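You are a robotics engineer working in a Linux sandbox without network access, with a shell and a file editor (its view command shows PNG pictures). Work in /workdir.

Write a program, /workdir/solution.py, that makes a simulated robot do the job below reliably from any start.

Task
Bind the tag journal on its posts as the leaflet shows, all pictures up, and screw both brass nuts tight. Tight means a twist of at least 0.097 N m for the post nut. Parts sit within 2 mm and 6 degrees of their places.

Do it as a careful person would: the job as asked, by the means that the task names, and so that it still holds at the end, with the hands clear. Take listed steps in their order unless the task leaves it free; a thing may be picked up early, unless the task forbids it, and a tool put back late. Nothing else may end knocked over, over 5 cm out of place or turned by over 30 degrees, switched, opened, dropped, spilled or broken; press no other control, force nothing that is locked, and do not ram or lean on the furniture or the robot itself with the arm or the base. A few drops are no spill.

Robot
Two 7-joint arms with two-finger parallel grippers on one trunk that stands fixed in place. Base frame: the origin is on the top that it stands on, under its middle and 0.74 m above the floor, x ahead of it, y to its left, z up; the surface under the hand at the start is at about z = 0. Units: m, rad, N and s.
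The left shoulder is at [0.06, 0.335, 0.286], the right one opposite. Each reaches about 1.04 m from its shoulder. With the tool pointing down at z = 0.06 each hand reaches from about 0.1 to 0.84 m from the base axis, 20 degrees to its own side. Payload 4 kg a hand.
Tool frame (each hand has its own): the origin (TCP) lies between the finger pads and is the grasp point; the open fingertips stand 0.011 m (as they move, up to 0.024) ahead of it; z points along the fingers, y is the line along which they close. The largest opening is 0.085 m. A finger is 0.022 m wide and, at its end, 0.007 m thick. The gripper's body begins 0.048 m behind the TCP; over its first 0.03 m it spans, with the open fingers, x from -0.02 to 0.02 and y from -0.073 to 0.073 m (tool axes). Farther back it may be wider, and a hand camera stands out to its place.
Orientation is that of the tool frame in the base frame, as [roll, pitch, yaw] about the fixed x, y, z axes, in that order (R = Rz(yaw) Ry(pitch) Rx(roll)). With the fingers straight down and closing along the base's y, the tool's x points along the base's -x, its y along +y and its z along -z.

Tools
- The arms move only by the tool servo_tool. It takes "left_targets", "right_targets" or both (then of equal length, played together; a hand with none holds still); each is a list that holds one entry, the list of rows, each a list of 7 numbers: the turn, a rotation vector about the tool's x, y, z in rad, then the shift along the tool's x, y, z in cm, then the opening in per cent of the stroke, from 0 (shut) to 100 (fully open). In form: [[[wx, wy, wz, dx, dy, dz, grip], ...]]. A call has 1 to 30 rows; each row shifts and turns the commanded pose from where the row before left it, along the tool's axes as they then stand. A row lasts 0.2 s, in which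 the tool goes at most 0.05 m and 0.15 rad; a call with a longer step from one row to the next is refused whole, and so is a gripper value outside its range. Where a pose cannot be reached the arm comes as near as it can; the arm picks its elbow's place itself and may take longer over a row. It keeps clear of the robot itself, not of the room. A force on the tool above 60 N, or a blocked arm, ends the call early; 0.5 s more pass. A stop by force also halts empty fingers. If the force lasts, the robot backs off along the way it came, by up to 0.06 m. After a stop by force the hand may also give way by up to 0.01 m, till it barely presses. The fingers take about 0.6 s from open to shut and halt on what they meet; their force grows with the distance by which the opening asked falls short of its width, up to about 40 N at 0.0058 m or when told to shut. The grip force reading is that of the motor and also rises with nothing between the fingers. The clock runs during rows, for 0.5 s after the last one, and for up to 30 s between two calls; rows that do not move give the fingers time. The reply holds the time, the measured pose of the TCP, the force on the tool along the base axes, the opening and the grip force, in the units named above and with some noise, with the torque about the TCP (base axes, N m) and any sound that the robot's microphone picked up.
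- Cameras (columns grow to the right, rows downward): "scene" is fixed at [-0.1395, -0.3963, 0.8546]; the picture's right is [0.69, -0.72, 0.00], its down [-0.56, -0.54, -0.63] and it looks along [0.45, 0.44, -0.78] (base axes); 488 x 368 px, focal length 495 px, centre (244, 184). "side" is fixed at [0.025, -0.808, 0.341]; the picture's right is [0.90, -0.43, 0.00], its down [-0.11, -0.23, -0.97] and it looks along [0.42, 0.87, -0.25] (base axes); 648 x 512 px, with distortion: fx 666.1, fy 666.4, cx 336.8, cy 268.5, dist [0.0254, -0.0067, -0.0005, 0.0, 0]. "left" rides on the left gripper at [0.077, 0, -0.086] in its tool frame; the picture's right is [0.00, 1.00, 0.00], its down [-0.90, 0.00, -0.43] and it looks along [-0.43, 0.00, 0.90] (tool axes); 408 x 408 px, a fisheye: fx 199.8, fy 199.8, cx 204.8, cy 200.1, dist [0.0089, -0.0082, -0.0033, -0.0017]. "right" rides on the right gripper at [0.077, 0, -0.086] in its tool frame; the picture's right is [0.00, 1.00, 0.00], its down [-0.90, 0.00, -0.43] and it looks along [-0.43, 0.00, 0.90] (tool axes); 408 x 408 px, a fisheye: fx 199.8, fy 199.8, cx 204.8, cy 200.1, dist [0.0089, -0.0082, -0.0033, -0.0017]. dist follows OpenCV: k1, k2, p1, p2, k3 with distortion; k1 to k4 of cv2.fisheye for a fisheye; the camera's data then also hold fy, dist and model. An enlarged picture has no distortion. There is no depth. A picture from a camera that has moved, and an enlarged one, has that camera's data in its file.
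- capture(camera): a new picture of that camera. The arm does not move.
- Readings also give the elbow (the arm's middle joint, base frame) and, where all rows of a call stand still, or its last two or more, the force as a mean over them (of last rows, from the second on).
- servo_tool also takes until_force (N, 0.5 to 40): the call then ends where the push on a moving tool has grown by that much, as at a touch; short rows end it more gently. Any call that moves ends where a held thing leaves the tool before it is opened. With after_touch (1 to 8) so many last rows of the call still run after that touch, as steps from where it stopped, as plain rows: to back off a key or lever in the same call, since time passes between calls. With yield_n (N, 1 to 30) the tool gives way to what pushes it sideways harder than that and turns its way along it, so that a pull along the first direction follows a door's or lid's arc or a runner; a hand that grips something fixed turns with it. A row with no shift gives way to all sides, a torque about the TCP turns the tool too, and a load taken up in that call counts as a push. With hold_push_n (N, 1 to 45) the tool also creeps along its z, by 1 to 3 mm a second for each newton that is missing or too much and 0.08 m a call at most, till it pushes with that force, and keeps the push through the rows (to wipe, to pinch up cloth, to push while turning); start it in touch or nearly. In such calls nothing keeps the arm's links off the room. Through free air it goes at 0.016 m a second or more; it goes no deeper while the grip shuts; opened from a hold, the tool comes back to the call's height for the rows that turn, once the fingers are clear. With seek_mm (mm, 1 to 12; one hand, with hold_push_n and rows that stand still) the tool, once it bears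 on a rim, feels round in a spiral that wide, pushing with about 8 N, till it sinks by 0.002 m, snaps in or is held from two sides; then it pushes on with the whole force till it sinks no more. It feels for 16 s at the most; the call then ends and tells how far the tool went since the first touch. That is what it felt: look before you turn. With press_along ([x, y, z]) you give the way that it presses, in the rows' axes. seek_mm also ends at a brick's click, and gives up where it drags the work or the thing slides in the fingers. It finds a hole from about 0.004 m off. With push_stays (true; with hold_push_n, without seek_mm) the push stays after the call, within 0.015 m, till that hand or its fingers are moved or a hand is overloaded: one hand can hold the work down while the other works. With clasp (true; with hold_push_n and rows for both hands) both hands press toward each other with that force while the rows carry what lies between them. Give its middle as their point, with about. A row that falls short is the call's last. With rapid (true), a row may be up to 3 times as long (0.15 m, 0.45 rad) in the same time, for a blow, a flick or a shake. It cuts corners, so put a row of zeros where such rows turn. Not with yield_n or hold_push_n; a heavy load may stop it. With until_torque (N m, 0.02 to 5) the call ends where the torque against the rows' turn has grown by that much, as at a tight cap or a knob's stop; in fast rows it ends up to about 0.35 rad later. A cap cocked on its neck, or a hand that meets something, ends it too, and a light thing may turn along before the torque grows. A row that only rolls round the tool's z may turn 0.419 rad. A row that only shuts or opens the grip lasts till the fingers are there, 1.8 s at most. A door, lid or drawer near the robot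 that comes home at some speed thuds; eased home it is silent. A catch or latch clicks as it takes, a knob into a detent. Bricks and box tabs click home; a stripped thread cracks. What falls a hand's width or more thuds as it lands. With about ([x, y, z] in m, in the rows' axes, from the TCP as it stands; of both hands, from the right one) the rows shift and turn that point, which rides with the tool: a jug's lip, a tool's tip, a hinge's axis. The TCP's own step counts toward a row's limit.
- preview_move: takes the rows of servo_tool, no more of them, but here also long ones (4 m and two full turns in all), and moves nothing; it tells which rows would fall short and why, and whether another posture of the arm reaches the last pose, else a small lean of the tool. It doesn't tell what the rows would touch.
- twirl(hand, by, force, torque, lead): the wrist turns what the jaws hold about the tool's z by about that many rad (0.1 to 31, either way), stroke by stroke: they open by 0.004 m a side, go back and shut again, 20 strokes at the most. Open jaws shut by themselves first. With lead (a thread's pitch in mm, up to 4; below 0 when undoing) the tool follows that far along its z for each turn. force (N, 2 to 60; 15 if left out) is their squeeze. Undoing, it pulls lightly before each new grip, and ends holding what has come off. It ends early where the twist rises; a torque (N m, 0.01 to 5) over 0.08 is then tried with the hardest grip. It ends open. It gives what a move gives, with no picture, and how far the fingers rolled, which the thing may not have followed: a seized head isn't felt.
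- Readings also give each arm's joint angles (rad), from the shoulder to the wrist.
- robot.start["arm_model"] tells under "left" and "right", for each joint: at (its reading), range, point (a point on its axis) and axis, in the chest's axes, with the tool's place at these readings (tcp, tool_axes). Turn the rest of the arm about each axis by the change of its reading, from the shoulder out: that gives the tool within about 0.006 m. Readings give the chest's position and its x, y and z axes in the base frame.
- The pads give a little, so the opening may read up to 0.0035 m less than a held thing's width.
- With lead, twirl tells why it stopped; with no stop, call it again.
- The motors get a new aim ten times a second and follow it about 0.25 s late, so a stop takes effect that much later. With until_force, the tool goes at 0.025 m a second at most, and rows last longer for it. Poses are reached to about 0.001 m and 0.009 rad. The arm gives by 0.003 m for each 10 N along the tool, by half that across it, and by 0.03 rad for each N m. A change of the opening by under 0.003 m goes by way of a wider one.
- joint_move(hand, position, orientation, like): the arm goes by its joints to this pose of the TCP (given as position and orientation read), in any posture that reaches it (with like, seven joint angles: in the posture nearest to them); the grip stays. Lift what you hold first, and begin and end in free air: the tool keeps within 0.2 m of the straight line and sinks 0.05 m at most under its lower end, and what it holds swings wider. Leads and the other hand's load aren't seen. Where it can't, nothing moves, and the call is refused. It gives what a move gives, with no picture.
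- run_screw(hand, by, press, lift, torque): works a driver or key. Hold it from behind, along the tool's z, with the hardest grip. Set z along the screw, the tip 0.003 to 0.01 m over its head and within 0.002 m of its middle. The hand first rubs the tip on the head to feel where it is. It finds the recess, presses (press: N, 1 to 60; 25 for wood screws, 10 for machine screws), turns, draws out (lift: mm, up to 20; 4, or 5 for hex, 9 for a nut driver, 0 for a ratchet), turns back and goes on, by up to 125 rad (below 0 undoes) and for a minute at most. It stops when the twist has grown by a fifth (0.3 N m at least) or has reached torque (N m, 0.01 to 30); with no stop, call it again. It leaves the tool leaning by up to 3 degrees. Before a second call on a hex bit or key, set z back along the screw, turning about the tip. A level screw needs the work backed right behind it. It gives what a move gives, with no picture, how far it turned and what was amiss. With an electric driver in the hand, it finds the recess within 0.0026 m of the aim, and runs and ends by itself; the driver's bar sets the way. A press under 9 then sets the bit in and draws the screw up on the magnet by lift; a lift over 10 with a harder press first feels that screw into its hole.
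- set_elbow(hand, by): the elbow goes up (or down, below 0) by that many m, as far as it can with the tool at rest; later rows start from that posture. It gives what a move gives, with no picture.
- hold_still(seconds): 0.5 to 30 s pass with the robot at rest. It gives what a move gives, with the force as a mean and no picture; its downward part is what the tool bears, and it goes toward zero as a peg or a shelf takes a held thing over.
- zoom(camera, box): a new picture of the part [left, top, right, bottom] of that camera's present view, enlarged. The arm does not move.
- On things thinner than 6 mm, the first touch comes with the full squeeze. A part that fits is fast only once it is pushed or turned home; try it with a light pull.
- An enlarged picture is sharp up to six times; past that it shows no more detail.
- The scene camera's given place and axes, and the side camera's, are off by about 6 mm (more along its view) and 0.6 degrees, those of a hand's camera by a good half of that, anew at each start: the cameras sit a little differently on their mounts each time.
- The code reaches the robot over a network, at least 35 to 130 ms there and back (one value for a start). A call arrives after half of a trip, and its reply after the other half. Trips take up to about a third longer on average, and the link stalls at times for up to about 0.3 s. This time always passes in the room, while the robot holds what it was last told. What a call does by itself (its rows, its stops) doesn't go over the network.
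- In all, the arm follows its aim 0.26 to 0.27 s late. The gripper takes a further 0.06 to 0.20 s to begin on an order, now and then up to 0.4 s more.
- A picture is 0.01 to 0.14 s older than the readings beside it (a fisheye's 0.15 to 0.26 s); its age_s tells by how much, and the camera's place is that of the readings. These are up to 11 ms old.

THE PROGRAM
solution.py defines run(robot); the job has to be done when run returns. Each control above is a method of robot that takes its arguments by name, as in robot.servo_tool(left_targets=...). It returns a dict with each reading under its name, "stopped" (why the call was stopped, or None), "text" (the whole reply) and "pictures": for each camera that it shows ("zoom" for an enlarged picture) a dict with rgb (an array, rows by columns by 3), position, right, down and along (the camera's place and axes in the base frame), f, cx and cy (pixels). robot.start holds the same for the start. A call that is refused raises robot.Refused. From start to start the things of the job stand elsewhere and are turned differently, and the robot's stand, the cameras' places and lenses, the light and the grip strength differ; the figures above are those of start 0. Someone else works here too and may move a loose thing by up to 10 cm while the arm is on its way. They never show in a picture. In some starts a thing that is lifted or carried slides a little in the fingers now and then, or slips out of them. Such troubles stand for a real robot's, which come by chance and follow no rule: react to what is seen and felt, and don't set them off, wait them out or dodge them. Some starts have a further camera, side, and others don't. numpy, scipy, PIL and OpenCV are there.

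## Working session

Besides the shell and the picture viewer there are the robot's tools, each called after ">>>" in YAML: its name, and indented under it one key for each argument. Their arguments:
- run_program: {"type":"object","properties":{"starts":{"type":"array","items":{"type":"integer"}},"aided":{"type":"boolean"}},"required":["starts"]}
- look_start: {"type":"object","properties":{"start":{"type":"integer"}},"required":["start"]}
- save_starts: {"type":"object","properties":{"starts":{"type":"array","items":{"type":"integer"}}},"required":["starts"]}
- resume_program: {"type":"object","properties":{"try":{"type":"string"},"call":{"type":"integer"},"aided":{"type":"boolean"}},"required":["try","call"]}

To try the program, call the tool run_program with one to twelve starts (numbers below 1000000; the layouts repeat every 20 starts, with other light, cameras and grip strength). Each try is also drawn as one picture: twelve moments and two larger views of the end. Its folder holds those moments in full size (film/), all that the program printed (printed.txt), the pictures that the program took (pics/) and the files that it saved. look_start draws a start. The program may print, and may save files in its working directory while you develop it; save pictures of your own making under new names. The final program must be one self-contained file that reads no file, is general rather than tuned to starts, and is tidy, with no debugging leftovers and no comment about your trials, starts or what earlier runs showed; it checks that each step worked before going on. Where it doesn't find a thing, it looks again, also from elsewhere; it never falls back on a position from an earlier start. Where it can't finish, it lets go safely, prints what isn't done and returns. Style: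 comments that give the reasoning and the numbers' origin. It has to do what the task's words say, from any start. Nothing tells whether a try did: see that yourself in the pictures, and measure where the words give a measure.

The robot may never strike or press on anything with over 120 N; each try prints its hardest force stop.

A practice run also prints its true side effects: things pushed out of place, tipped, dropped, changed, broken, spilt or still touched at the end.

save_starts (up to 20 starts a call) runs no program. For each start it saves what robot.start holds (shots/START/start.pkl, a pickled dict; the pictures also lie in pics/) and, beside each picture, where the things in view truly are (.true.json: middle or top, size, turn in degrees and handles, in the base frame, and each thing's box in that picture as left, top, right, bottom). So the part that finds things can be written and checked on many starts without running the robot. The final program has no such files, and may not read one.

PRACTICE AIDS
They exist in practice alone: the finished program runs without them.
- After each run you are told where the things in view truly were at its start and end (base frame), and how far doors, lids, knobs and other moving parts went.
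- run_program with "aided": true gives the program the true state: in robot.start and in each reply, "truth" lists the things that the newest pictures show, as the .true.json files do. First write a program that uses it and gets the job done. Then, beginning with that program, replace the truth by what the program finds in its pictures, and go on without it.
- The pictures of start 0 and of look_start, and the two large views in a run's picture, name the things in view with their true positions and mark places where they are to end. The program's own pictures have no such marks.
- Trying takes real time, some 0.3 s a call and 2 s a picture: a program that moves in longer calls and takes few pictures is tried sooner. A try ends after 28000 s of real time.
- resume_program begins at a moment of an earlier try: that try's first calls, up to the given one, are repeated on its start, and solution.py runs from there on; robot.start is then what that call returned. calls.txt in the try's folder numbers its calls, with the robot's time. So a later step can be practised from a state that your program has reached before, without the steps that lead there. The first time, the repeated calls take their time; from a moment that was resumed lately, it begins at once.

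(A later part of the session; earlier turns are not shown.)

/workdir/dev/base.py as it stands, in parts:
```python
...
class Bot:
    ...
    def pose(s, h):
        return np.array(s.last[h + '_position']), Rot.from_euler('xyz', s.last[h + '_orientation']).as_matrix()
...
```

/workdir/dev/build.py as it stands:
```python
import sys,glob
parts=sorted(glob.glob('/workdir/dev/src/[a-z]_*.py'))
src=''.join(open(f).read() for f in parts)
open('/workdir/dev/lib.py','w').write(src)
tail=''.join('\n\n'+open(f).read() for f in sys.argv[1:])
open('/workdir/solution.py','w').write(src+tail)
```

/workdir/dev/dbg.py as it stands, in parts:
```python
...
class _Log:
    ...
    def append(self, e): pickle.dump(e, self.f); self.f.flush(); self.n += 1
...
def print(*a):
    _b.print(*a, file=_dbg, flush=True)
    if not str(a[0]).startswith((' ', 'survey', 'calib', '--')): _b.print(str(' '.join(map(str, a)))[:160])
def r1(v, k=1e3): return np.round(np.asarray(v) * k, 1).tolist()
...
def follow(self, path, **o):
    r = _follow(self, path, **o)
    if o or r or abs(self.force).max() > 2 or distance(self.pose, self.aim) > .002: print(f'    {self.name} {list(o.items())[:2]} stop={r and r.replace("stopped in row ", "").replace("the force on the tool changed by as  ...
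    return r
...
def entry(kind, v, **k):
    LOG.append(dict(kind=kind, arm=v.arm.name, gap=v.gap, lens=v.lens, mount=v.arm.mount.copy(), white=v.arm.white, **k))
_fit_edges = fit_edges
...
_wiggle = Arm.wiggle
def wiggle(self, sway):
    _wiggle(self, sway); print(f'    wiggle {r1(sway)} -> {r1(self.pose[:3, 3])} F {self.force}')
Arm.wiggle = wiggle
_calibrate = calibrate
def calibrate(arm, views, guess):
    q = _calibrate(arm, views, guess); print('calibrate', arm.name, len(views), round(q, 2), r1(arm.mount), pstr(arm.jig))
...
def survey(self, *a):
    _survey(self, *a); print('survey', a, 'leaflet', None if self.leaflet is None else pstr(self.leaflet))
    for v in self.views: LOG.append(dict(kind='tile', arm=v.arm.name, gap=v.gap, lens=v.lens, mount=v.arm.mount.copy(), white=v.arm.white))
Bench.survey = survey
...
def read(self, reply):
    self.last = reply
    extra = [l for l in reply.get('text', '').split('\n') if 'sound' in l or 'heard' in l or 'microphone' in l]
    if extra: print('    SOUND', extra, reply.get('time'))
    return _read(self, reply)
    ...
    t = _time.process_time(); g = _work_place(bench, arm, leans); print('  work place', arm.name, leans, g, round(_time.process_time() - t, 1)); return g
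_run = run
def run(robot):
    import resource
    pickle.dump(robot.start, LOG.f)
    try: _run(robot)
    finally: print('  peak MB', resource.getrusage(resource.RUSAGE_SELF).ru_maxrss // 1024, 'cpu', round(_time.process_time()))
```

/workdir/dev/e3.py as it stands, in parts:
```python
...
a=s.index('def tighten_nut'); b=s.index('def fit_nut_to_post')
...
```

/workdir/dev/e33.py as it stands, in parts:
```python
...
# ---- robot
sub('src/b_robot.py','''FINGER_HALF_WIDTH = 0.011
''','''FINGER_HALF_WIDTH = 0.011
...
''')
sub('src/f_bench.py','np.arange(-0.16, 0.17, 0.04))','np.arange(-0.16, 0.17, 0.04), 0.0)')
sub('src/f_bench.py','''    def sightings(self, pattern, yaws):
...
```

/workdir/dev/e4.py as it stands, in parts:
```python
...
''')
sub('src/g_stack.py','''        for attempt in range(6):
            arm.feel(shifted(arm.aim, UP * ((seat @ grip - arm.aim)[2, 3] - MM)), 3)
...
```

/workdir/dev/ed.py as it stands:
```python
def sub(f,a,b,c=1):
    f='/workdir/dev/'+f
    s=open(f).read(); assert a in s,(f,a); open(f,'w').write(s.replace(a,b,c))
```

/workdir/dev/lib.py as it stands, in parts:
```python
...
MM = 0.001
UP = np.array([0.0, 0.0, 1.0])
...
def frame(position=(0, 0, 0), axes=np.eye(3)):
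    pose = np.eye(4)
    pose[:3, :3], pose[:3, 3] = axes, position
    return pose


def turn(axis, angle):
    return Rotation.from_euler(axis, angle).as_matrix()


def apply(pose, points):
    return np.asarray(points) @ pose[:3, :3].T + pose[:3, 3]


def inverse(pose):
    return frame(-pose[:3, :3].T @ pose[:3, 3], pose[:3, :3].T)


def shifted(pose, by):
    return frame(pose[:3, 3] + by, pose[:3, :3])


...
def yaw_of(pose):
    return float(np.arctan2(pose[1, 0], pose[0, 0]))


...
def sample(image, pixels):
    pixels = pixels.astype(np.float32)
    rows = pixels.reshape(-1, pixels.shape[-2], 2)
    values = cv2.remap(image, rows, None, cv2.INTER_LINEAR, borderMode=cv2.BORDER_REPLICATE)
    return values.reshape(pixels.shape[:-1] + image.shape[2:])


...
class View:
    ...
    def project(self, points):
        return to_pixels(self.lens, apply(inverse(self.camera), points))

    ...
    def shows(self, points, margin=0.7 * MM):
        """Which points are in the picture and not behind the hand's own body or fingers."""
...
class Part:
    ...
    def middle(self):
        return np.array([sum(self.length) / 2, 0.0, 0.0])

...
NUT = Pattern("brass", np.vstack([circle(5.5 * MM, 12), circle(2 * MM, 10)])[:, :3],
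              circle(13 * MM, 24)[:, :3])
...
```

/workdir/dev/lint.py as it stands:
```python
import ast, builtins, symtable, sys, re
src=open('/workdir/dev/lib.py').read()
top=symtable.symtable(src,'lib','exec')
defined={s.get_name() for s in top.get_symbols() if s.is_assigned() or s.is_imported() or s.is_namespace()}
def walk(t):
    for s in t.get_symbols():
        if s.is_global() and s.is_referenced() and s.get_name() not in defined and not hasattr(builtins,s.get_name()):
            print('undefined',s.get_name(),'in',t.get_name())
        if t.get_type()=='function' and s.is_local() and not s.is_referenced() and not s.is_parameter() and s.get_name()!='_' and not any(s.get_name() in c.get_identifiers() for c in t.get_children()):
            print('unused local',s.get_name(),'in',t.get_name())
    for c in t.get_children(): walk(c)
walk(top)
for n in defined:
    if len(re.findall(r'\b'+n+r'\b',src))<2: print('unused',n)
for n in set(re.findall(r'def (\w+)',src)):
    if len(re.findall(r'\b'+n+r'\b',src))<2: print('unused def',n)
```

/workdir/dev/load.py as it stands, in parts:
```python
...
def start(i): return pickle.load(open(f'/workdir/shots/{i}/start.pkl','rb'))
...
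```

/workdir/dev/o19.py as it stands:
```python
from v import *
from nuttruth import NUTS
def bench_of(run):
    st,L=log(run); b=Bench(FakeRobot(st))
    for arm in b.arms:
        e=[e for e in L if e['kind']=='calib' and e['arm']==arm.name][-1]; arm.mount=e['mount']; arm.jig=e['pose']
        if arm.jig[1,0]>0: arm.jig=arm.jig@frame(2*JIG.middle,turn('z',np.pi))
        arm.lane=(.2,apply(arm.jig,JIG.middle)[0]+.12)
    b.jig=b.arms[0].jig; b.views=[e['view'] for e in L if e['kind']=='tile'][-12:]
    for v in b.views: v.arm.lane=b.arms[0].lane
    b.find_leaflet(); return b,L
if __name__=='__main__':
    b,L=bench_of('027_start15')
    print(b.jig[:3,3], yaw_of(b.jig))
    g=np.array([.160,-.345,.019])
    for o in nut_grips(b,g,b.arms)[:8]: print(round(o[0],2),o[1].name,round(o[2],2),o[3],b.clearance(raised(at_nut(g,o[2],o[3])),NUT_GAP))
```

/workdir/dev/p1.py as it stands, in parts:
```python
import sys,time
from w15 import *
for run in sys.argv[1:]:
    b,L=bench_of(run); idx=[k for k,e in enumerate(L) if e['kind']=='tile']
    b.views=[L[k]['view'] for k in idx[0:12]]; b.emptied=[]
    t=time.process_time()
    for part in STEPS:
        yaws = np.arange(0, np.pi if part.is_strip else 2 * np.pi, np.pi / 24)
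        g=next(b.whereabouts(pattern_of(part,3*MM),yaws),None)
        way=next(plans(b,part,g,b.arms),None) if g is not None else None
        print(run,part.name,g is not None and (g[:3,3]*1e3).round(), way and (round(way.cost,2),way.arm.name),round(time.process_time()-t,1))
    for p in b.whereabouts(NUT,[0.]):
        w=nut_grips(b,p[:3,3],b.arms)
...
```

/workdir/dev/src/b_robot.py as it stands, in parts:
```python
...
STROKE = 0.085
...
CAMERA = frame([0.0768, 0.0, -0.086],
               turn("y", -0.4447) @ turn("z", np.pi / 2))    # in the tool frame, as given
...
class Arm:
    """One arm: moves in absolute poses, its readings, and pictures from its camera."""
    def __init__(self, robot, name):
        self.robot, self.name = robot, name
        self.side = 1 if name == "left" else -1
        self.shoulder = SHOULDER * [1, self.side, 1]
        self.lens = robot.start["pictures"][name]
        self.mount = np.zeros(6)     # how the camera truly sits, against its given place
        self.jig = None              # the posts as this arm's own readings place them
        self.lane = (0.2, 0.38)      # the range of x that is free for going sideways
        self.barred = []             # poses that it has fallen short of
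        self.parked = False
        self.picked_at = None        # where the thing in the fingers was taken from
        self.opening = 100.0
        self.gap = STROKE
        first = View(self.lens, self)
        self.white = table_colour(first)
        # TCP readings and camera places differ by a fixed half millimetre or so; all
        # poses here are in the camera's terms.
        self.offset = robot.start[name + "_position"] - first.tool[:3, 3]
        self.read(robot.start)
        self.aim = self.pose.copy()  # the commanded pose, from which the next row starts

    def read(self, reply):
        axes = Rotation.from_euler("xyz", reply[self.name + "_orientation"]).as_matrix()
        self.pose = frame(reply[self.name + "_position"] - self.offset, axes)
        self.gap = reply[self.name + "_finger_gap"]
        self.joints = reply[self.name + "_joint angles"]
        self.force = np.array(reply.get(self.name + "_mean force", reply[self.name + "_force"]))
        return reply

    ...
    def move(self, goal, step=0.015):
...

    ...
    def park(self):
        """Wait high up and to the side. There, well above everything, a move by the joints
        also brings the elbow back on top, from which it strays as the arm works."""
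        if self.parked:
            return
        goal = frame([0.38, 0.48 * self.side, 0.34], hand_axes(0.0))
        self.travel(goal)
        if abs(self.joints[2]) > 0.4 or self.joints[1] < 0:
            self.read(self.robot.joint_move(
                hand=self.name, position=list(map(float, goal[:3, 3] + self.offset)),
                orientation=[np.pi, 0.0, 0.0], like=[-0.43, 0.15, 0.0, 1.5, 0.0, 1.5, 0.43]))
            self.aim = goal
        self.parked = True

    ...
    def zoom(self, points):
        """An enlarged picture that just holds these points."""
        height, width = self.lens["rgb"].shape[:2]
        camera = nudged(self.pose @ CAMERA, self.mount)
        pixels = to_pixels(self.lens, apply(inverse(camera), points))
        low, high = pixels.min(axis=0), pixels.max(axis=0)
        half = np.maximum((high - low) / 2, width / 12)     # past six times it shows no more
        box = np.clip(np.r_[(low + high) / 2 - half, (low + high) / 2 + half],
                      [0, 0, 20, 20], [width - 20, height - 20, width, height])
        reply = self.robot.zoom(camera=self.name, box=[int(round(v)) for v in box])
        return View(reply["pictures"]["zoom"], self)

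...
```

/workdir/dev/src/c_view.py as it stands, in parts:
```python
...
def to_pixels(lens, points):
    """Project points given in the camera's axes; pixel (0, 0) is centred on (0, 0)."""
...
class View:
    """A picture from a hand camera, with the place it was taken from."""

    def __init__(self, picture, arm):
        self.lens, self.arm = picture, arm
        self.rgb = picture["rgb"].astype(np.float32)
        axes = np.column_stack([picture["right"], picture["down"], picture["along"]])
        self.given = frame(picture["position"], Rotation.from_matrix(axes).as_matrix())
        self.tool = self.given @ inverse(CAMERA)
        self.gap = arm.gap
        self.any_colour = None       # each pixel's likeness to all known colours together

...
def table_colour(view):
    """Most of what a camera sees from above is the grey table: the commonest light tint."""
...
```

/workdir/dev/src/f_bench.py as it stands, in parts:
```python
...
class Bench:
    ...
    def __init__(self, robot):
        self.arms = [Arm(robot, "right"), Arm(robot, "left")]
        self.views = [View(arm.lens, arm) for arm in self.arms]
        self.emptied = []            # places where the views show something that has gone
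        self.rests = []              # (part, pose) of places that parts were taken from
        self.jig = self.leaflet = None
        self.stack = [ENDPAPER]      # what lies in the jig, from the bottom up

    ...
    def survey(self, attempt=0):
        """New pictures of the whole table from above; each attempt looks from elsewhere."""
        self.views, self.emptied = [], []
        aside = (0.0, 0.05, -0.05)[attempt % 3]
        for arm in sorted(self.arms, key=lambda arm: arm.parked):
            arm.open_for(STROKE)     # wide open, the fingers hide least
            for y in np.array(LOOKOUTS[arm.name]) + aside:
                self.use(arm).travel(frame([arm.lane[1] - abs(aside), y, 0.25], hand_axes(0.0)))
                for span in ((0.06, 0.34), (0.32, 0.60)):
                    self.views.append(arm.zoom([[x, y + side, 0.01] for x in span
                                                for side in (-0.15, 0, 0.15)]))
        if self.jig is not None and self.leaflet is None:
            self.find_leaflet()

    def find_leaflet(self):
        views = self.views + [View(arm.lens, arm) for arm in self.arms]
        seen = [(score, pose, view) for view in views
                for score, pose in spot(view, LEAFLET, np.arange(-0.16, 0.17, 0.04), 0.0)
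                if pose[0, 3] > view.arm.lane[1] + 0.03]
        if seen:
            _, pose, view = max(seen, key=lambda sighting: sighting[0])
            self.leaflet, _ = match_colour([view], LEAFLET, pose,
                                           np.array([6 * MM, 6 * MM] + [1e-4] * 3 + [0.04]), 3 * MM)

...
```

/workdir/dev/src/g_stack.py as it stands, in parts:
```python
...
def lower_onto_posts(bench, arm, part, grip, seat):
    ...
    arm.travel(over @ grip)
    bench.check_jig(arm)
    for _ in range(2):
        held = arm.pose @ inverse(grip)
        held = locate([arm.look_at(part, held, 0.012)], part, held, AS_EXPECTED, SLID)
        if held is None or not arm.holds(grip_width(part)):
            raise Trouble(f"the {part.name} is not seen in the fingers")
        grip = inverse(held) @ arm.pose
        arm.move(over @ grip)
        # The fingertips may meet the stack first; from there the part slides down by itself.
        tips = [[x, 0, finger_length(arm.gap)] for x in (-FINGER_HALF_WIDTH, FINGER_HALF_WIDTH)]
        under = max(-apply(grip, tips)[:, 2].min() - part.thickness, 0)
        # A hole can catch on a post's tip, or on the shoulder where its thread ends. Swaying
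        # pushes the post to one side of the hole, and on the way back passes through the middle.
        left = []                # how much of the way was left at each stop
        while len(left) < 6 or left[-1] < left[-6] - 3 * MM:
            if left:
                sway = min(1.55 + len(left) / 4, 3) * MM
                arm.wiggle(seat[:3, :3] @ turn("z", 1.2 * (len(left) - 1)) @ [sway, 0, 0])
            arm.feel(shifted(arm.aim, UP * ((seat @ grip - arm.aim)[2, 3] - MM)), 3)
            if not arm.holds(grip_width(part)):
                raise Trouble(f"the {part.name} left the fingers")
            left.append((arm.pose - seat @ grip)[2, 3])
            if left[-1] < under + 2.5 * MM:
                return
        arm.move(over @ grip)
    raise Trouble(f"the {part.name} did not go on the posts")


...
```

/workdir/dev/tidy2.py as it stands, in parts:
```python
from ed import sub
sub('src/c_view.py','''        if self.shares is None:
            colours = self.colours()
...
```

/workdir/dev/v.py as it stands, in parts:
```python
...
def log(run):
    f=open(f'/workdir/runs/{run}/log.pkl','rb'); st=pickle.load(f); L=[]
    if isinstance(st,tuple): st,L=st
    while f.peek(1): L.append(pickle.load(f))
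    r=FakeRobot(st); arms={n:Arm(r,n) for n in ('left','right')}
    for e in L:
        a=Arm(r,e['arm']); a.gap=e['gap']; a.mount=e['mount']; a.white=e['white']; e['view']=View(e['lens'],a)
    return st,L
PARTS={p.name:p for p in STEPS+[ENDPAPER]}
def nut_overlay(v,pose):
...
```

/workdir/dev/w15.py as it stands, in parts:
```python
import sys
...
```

```bash
cd /workdir/dev; cp -r src src_bak_033; python3 - <<'E'
from ed import sub
sub('src/b_robot.py','''        self.lens = robot.start["pictures"][name]
''','')
sub('src/b_robot.py','''        self.gap = STROKE
        first = View(self.lens, self)
        self.white = table_colour(first)
        # TCP readings and camera places differ by a fixed half millimetre or so; all
        # poses here are in the camera's terms.
        self.offset = robot.start[name + "_position"] - first.tool[:3, 3]
        self.read(robot.start)
        self.aim = self.pose.copy()  # the commanded pose, from which the next row starts
''','''        self.read(robot.start)
        self.aim = self.pose.copy()  # the commanded pose, from which the next row starts
        self.first_view = View(robot.start["pictures"][name], self)
        self.white = table_colour(self.first_view)
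''')
sub('src/b_robot.py','''frame(reply[self.name + "_position"] - self.offset, axes)''','''frame(reply[self.name + "_position"], axes)''')
sub('src/b_robot.py','''position=list(map(float, goal[:3, 3] + self.offset)),''','''position=goal[:3, 3].tolist(),''')
sub('src/b_robot.py','''        height, width = self.lens["rgb"].shape[:2]
''','''        height, width = self.first_view.rgb.shape[:2]
''')
sub('src/b_robot.py','''to_pixels(self.lens, apply(inverse(camera), points))''','''to_pixels(self.first_view.lens, apply(inverse(camera), points))''')
sub('src/b_robot.py','''# how the camera truly sits, against its given place''','''# how the camera truly sits, against its stated place''')
sub('src/b_robot.py','''    def wiggle(self, sway):
        """Sway to and fro three times while bearing down with some 1 to 4 N."""
        self.follow([shifted(self.aim, sway * np.sin(k * np.pi / 4) - UP * (0.5 + k / 20) * MM)
                     for k in range(1, 25)])
''','''    def wiggle(self, sway, twist=0.0, rise=-1.7 * MM):
        """Sway to and fro three times and twist once about the vertical, rising meanwhile.
        Sinking by 1.7 mm instead, the arm bears down with up to 5 N."""
        self.follow([frame(self.aim[:3, 3] + sway * np.sin(3 * phase) + UP * rise * share,
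                           turn("z", twist * np.sin(phase)) @ self.aim[:3, :3])
                     for phase, share in zip(np.arange(1, 25) * np.pi / 12, np.linspace(0.3, 1, 24))])
''')
sub('src/c_view.py','''        self.given = frame(picture["position"], Rotation.from_matrix(axes).as_matrix())
        self.tool = self.given @ inverse(CAMERA)
''','''        # The picture's own axes are finer than the arm's reading. Its own place is not used,
        # since that may lie anywhere on the gripper and the calibration finds it anyway.
        self.tool = frame(arm.pose[:3, 3], Rotation.from_matrix(axes).as_matrix() @ CAMERA[:3, :3].T)
        self.given = self.tool @ CAMERA
''')
sub('src/c_view.py','''"""A picture from a hand camera, with the place it was taken from."""''','''"""A picture from the camera of a hand at rest, with the place it was taken from."""''')
sub('src/f_bench.py','''self.views = [View(arm.lens, arm) for arm in self.arms]''','''self.views = [arm.first_view for arm in self.arms]''')
sub('src/f_bench.py','''self.views + [View(arm.lens, arm) for arm in self.arms]''','''self.views + [arm.first_view for arm in self.arms]''')
sub('src/g_stack.py','''        # pushes the post to one side of the hole, and on the way back passes through the middle.
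        left = []                # how much of the way was left at each stop
        while len(left) < 6 or left[-1] < left[-6] - 3 * MM:
            if left:
                sway = min(1.55 + len(left) / 4, 3) * MM
                arm.wiggle(seat[:3, :3] @ turn("z", 1.2 * (len(left) - 1)) @ [sway, 0, 0])
''','''        # pushes the post to one side of the hole, and on the way back passes through the middle.
        # Both holes do so together only if the part is turned right to within 0.027 rad.
        left = []                # how much of the way was left at each stop
        while len(left) < 9 or left[-1] < left[-9] - 3 * MM:
            if left:
                count = len(left) - 1
                sway = min(1.8 + count / 4, 3) * MM * turn("z", yaw_of(seat) + 1.2 * count)[:, 0]
                arm.wiggle(sway, min(0.012 * count, 0.045))
''')
sub('src/g_stack.py','''                return
        arm.move(over @ grip)
    raise''','''                return
        # Pulled straight up, a part that rubs on the posts would lift the book out of the jig.
        while (over @ grip - arm.aim)[2, 3] > 0.01:
            arm.wiggle(2 * MM * seat[:3, 0], 0.03, 2.5 * MM)
        arm.move(over @ grip)
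    raise''')
sub('dbg.py','''def wiggle(self, sway):
    _wiggle(self, sway); print(f'    wiggle {r1(sway)} ->''','''def wiggle(self, sway, *a):
    _wiggle(self, sway, *a); print(f'    wiggle {r1(sway)} {np.round(a, 4)} ->''')
sub('dbg.py','''LOG.append(dict(kind=kind, arm=v.arm.name, gap=v.gap,''','''LOG.append(dict(kind=kind, tool=v.tool, arm=v.arm.name, gap=v.gap,''')
sub('dbg.py','''LOG.append(dict(kind='tile', arm=v.arm.name,''','''LOG.append(dict(kind='tile', tool=v.tool, arm=v.arm.name,''')
sub('v.py','''a.white=e['white']; e['view']''','''a.white=e['white']
        a.pose=e['tool'] if 'tool' in e else frame(e['lens']['position'],np.column_stack([e['lens'][k] for k in ('right','down','along')]))@inverse(CAMERA)
        e['view']''')
E
grep -n "offset\|\.lens" src/*.py | grep -v "^src/d_shape"; awk 'length>100 {print FILENAME":"FNR}' src/*.py; sed -n '/^def lower_onto_posts/,/^def lies_on/p' src/g_stack.py
```

```text
src/b_robot.py:267:        pixels = to_pixels(self.first_view.lens, apply(inverse(camera), points))
src/c_view.py:49:        self.lens, self.arm = picture, arm
src/c_view.py:64:        return to_pixels(self.lens, apply(inverse(self.camera), points))
src/c_view.py:67:        return float(np.linalg.norm(point - self.given[:3, 3]) / self.lens["f"])
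src/b_robot.py:141
src/c_view.py:54
def lower_onto_posts(bench, arm, part, grip, seat):
    """See how the part lies in the fingers, line its holes up with the posts and slide it down."""
    over = shifted(seat, UP * (arm.jig[2, 3] + POST_HEIGHT + 0.014 - seat[2, 3]))
    arm.travel(over @ grip)
    bench.check_jig(arm)
    for _ in range(2):
        held = arm.pose @ inverse(grip)
        held = locate([arm.look_at(part, held, 0.012)], part, held, AS_EXPECTED, SLID)
        if held is None or not arm.holds(grip_width(part)):
            raise Trouble(f"the {part.name} is not seen in the fingers")
        grip = inverse(held) @ arm.pose
        arm.move(over @ grip)
        # The fingertips may meet the stack first; from there the part slides down by itself.
        tips = [[x, 0, finger_length(arm.gap)] for x in (-FINGER_HALF_WIDTH, FINGER_HALF_WIDTH)]
        under = max(-apply(grip, tips)[:, 2].min() - part.thickness, 0)
        # A hole can catch on a post's tip, or on the shoulder where its thread ends. Swaying
        # pushes the post to one side of the hole, and on the way back passes through the middle.
        # Both holes do so together only if the part is turned right to within 0.027 rad.
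        left = []                # how much of the way was left at each stop
        while len(left) < 9 or left[-1] < left[-9] - 3 * MM:
            if left:
                count = len(left) - 1
                sway = min(1.8 + count / 4, 3) * MM * turn("z", yaw_of(seat) + 1.2 * count)[:, 0]
                arm.wiggle(sway, min(0.012 * count, 0.045))
            arm.feel(shifted(arm.aim, UP * ((seat @ grip - arm.aim)[2, 3] - MM)), 3)
            if not arm.holds(grip_width(part)):
                raise Trouble(f"the {part.name} left the fingers")
            left.append((arm.pose - seat @ grip)[2, 3])
            if left[-1] < under + 2.5 * MM:
                return
        # Pulled straight up, a part that rubs on the posts would lift the book out of the jig.
        while (over @ grip - arm.aim)[2, 3] > 0.01:
            arm.wiggle(2 * MM * seat[:3, 0], 0.03, 2.5 * MM)
        arm.move(over @ grip)
    raise Trouble(f"the {part.name} did not go on the posts")


def lies_on_stack(bench, arm, part):
```

```bash
cd /workdir/dev; python3 - <<'E'
from ed import sub
sub('src/b_robot.py','''        self.follow([frame(self.aim[:3, 3] + sway * np.sin(3 * phase) + UP * rise * share,
                           turn("z", twist * np.sin(phase)) @ self.aim[:3, :3])
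                     for phase, share in zip(np.arange(1, 25) * np.pi / 12, np.linspace(0.3, 1, 24))])
''','''        phases, heights = np.arange(1, 25) * np.pi / 12, np.linspace(0.3, 1, 24) * rise
        self.follow([frame(self.aim[:3, 3] + sway * np.sin(3 * phase) + UP * height,
                           turn("z", twist * np.sin(phase)) @ self.aim[:3, :3])
                     for phase, height in zip(phases, heights)])
''')
sub('src/c_view.py','''        axes = np.column_stack([picture["right"], picture["down"], picture["along"]])
        # The picture's own axes are finer than the arm's reading. Its own place is not used,
        # since that may lie anywhere on the gripper and the calibration finds it anyway.
        self.tool = frame(arm.pose[:3, 3], Rotation.from_matrix(axes).as_matrix() @ CAMERA[:3, :3].T)
''','''        # The picture's axes are finer than the arm's reading. Its place is not used: on the
        # gripper that may be some millimetres from CAMERA, and the calibration finds it anyway.
        axes = np.column_stack([picture["right"], picture["down"], picture["along"]])
        axes = Rotation.from_matrix(axes).as_matrix()
        self.tool = frame(arm.pose[:3, 3], axes @ CAMERA[:3, :3].T)
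''')
sub('src/g_stack.py','''        while (over @ grip - arm.aim)[2, 3] > 0.01:
            arm.wiggle(2 * MM * seat[:3, 0], 0.03, 2.5 * MM)
''','''        for _ in np.arange(0.01, (over @ grip - arm.aim)[2, 3], 2.5 * MM):
            arm.wiggle(2 * MM * seat[:3, 0], 0.03, 2.5 * MM)
''')
sub('dbg.py','''_run = run
''','''_zoom = Arm.zoom
DIFF = {'left': [], 'right': []}
def zoom(self, points):
    v = _zoom(self, points); DIFF[self.name].append((v.given[:3, 3] - v.lens['position']) * 1e3); return v
Arm.zoom = zoom
_run = run
''')
sub('dbg.py','''    finally: print(''','''    finally: [print('  diff', k, np.mean(d, axis=0).round(2), np.std(d, axis=0).round(2), abs(d - np.mean(d, axis=0)).max(axis=0).round(2)) for k, d in DIFF.items() if d]; print(''')
E
cat > t_skew.py <<'E'
# practice only: aim each part at the posts with a wrong turn, to measure what the wiggle takes up
_lower = lower_onto_posts
_rng = np.random.default_rng()
def lower_onto_posts(bench, arm, part, grip, seat):
    e = _rng.uniform(-2.2, 2.2); print(f'  skew {e:.1f}')
    _lower(bench, arm, part, grip, seat @ frame(axes=turn("z", np.radians(e))))
E
awk 'length>100 {print FILENAME":"FNR}' src/*.py; python3 build.py dbg.py t_skew.py; python3 -c "import ast;ast.parse(open('/workdir/solution.py').read())"; python3 p1.py 033_start114 2>&1 | head -3; python3 v.py 033_start108 96 97 98 99 100 101
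```

```text
033_start114 pink page block [270. 413.  19.] (np.float64(0.63), 'left') 4.6
033_start114 spacer strip [271.  31.  19.] (np.float64(0.16), 'left') 6.9
033_start114 yellow page block [398. 555.  19.] (np.float64(0.46), 'left') 11.4
```

View /workdir/dev/v1.png

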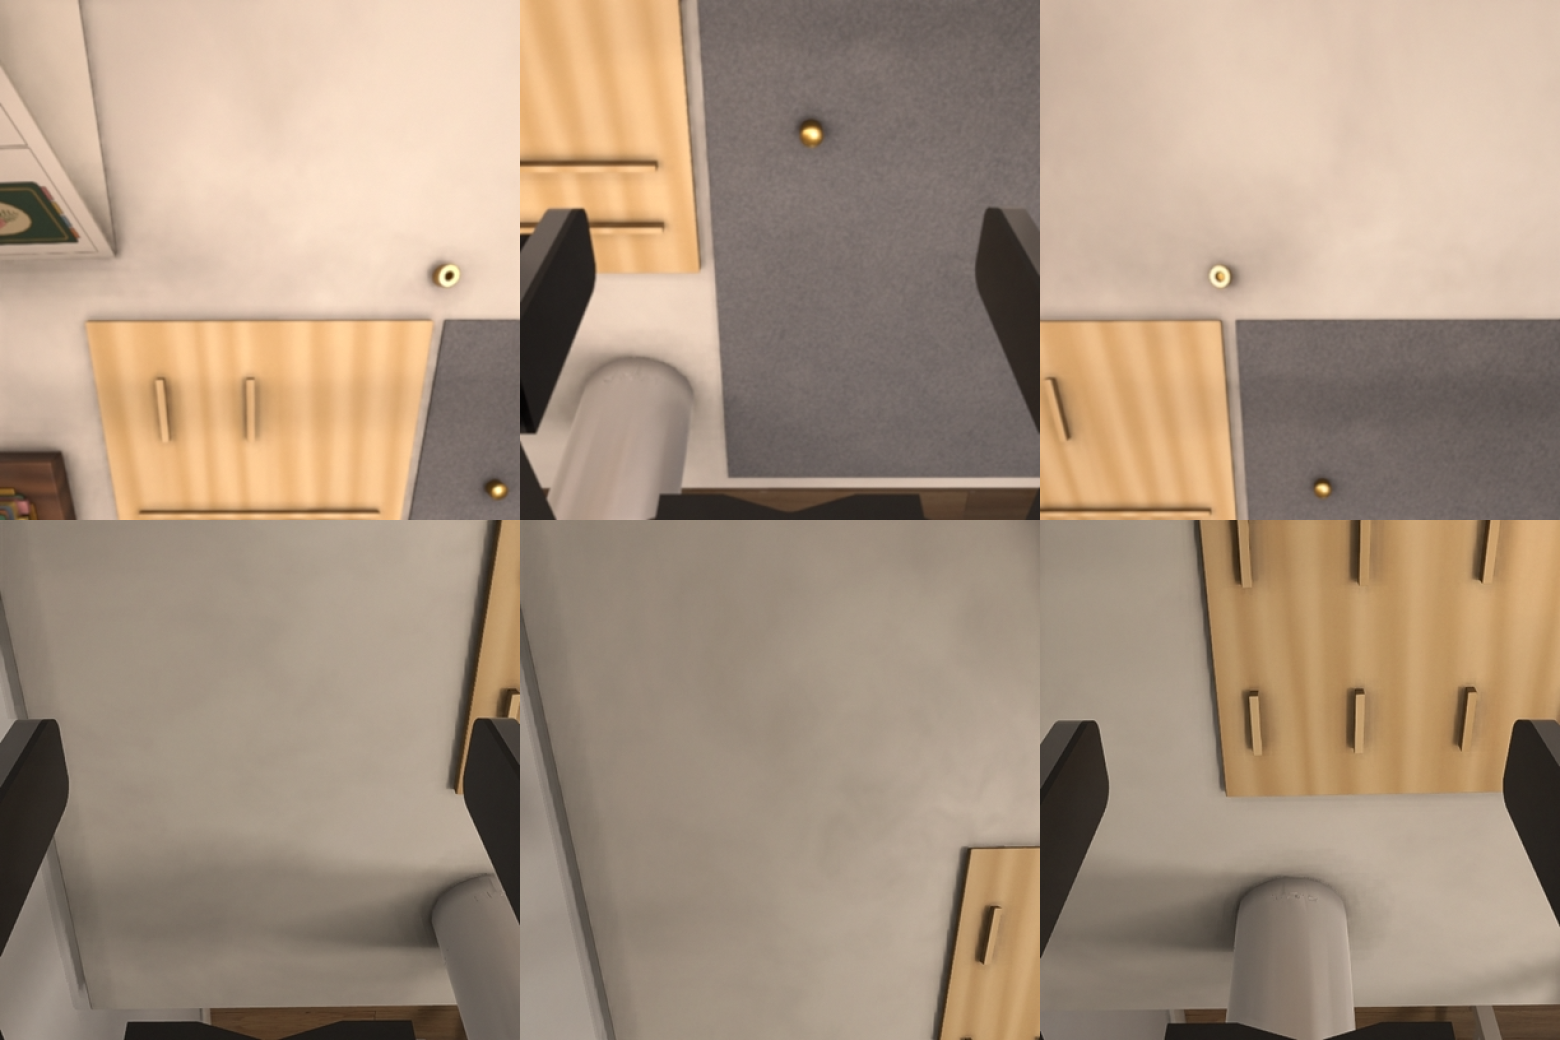

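```bash
cd /workdir/dev; cat > p5.py <<'E'
import sys,glob
from w15 import *
INV={4:(.38,-.114),8:(.49,-.392),14:(.17,-.184)}
def score_at(v,pattern,xy,share=None):
    share=v.share('brass') if share is None else share
    best=0
    c=np.array([*xy,.012]); 
    if not v.shows(c[None]).all(): return None
    for dx in np.arange(-.008,.0081,.002):
        for dy in np.arange(-.008,.0081,.002):
            best=max(best,float(sample(share,v.project(pattern.points+c+[dx,dy,0])[None])[0]@pattern.weights))
    return round(best,2)
if __name__=='__main__':
  for d in sorted(glob.glob('../runs/03[0-3]*')):
    run=d.split('/')[-1]; n=int(run.split('start')[1])%20
    if n not in INV: continue
    try: st,L=log(run)
    except Exception as e: continue
    T=[e for e in L if e['kind']=='tile']; out=[]
    for i in range(0,min(len(T),48),12):
        out.append([s for s in (score_at(e['view'],NUT,INV[n]) for e in T[i:i+12]) if s is not None])
    print(run,n,out)
E
python3 p5.py; grep -h "^  nut#.*, 2, " ../runs/03[0-3]*/debug.txt | cut -c1-120
```

```text
030_start24 4 [[0.94, 0.86], [0.58, 0.53, 0.97, 0.83], [], [0, 0, 0, 0]]
030_start28 8 [[0.7], [0.35, 0.6], [0.61, 0.7], [0.33]]
030_start34 14 [[0.9], [0.92], [0.91], [0, 0]]
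032_start84 4 [[0.52, 0.44, 0.94, 0.85], [0.53, 0.47, 0.94, 0.85], [0, 0, 0, 0], [0, 0, 0, 0]]
032_start88 8 [[0.28, 0.05], [0.55, 0.02], [0.24, 0.06], [0.54, 0.04]]
032_start94 14 [[0.91, 0.93], [0.9, 0.97]]
033_start104 4 [[0.51, 0.46, 0.98, 0.89], [0.49, 0.43, 0.97, 0.88]]
033_start108 8 [[0.2, 0.11], [0.21, 0.12], [0.63, 0.24]]
033_start114 14 [[0.9, 0.9], [0.91], [0.91, 0.91], [0.89, 0.9]]
033_start34 14 [[0.9, 0.91], [0.9, 0.91], [0]]
033_start84 4 [[0.5, 0.45, 0.93, 0.89], [0.5, 0.45, 0.93, 0.9]]
033_start88 8 [[0.24, 0.08], [0.56, 0.02], [0.23, 0.08], [0.55, 0.02]]
  nut#125 left guess [381.6, -114.6, 19.0] -> ([380.5, -113.2, 6.4], 2, [0.0, 0.0, 1.0]) [0.88] [1.01, 0.86]
  nut#265 right guess [489.0, -386.5, 19.0] -> ([490.5, -392.2, 6.6], 2, [0.0, 0.0, 1.0]) [0.88] [0.53, 1.6]
  nut#120 left guess [178.6, -185.6, 19.0] -> ([169.4, -183.9, 5.4], 2, [0.0, 0.0, 1.0]) [0.88] [1.07, 1.07]
  nut#118 right guess [442.7, -76.4, 6.3] -> ([439.8, -79.2, 8.5], 2, [-0.0, -0.0, 1.0]) [0.91] [0.14, 1.13]
  nut#137 right guess [443.7, -78.8, 7.4] -> ([440.7, -80.8, 8.0], 2, [0.0, -0.0, 1.0]) [0.83] [0.15, 1.19]
  nut#106 left guess [384.2, -120.1, 19.0] -> ([379.7, -114.1, 5.0], 2, [0.0, 0.0, 1.0]) [0.89] [0.97, 0.73]
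  nut#102 left guess [180.5, -187.6, 19.0] -> ([170.1, -183.8, 7.2], 2, [0.0, 0.0, 1.0]) [0.9] [0.94, 1.32]
  nut#104 left guess [383.6, -118.0, 19.0] -> ([380.6, -113.7, 7.4], 2, [0.0, 0.0, 1.0]) [0.89] [1, 1]
  nut#151 right guess [489.1, -385.4, 19.0] -> ([490.9, -392.6, 8.8], 2, [-0.0, 0.0, 1.0]) [0.89] [1, 1]
  nut#108 left guess [179.6, -180.6, 19.0] -> ([169.1, -183.5, 8.3], 2, [0.0, 0.0, 1.0]) [0.89] [1, 1]
  nut#105 left guess [382.7, -118.3, 19.0] -> ([379.9, -114.4, 6.9], 2, [0.0, -0.0, 1.0]) [0.9] [1, 1]
  nut#236 right guess [488.9, -384.0, 19.0] -> ([490.7, -392.1, 7.5], 2, [-0.0, 0.0, 1.0]) [0.88] [1, 1]
```

```bash
cd /workdir/dev; python3 - <<'E'
from ed import sub
sub('src/f_bench.py','''        aside = (0.0, 0.05, -0.05)[attempt % 3]
''','''        # A nut that pales in the lamp's gleam shows its colour from 5 cm farther on.
        aside, back = (0.0, 0.05, -0.05)[attempt % 3], 0.045 * np.sqrt(attempt)
''')
sub('src/f_bench.py','''arm.lane[1] - abs(aside), y''','''arm.lane[1] - back, y''')
E
python3 build.py dbg.py t_skew.py; python3 lint.py | head
```

```text
unused local in_lane in travel
unused local xs in sides
unused local ys in sides
unused local reach in calibrate
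unused local pose in errors
undefined self in top
undefined arm in top
undefined count in top
unused local shafts in find_posts
unused local end in find_posts
```

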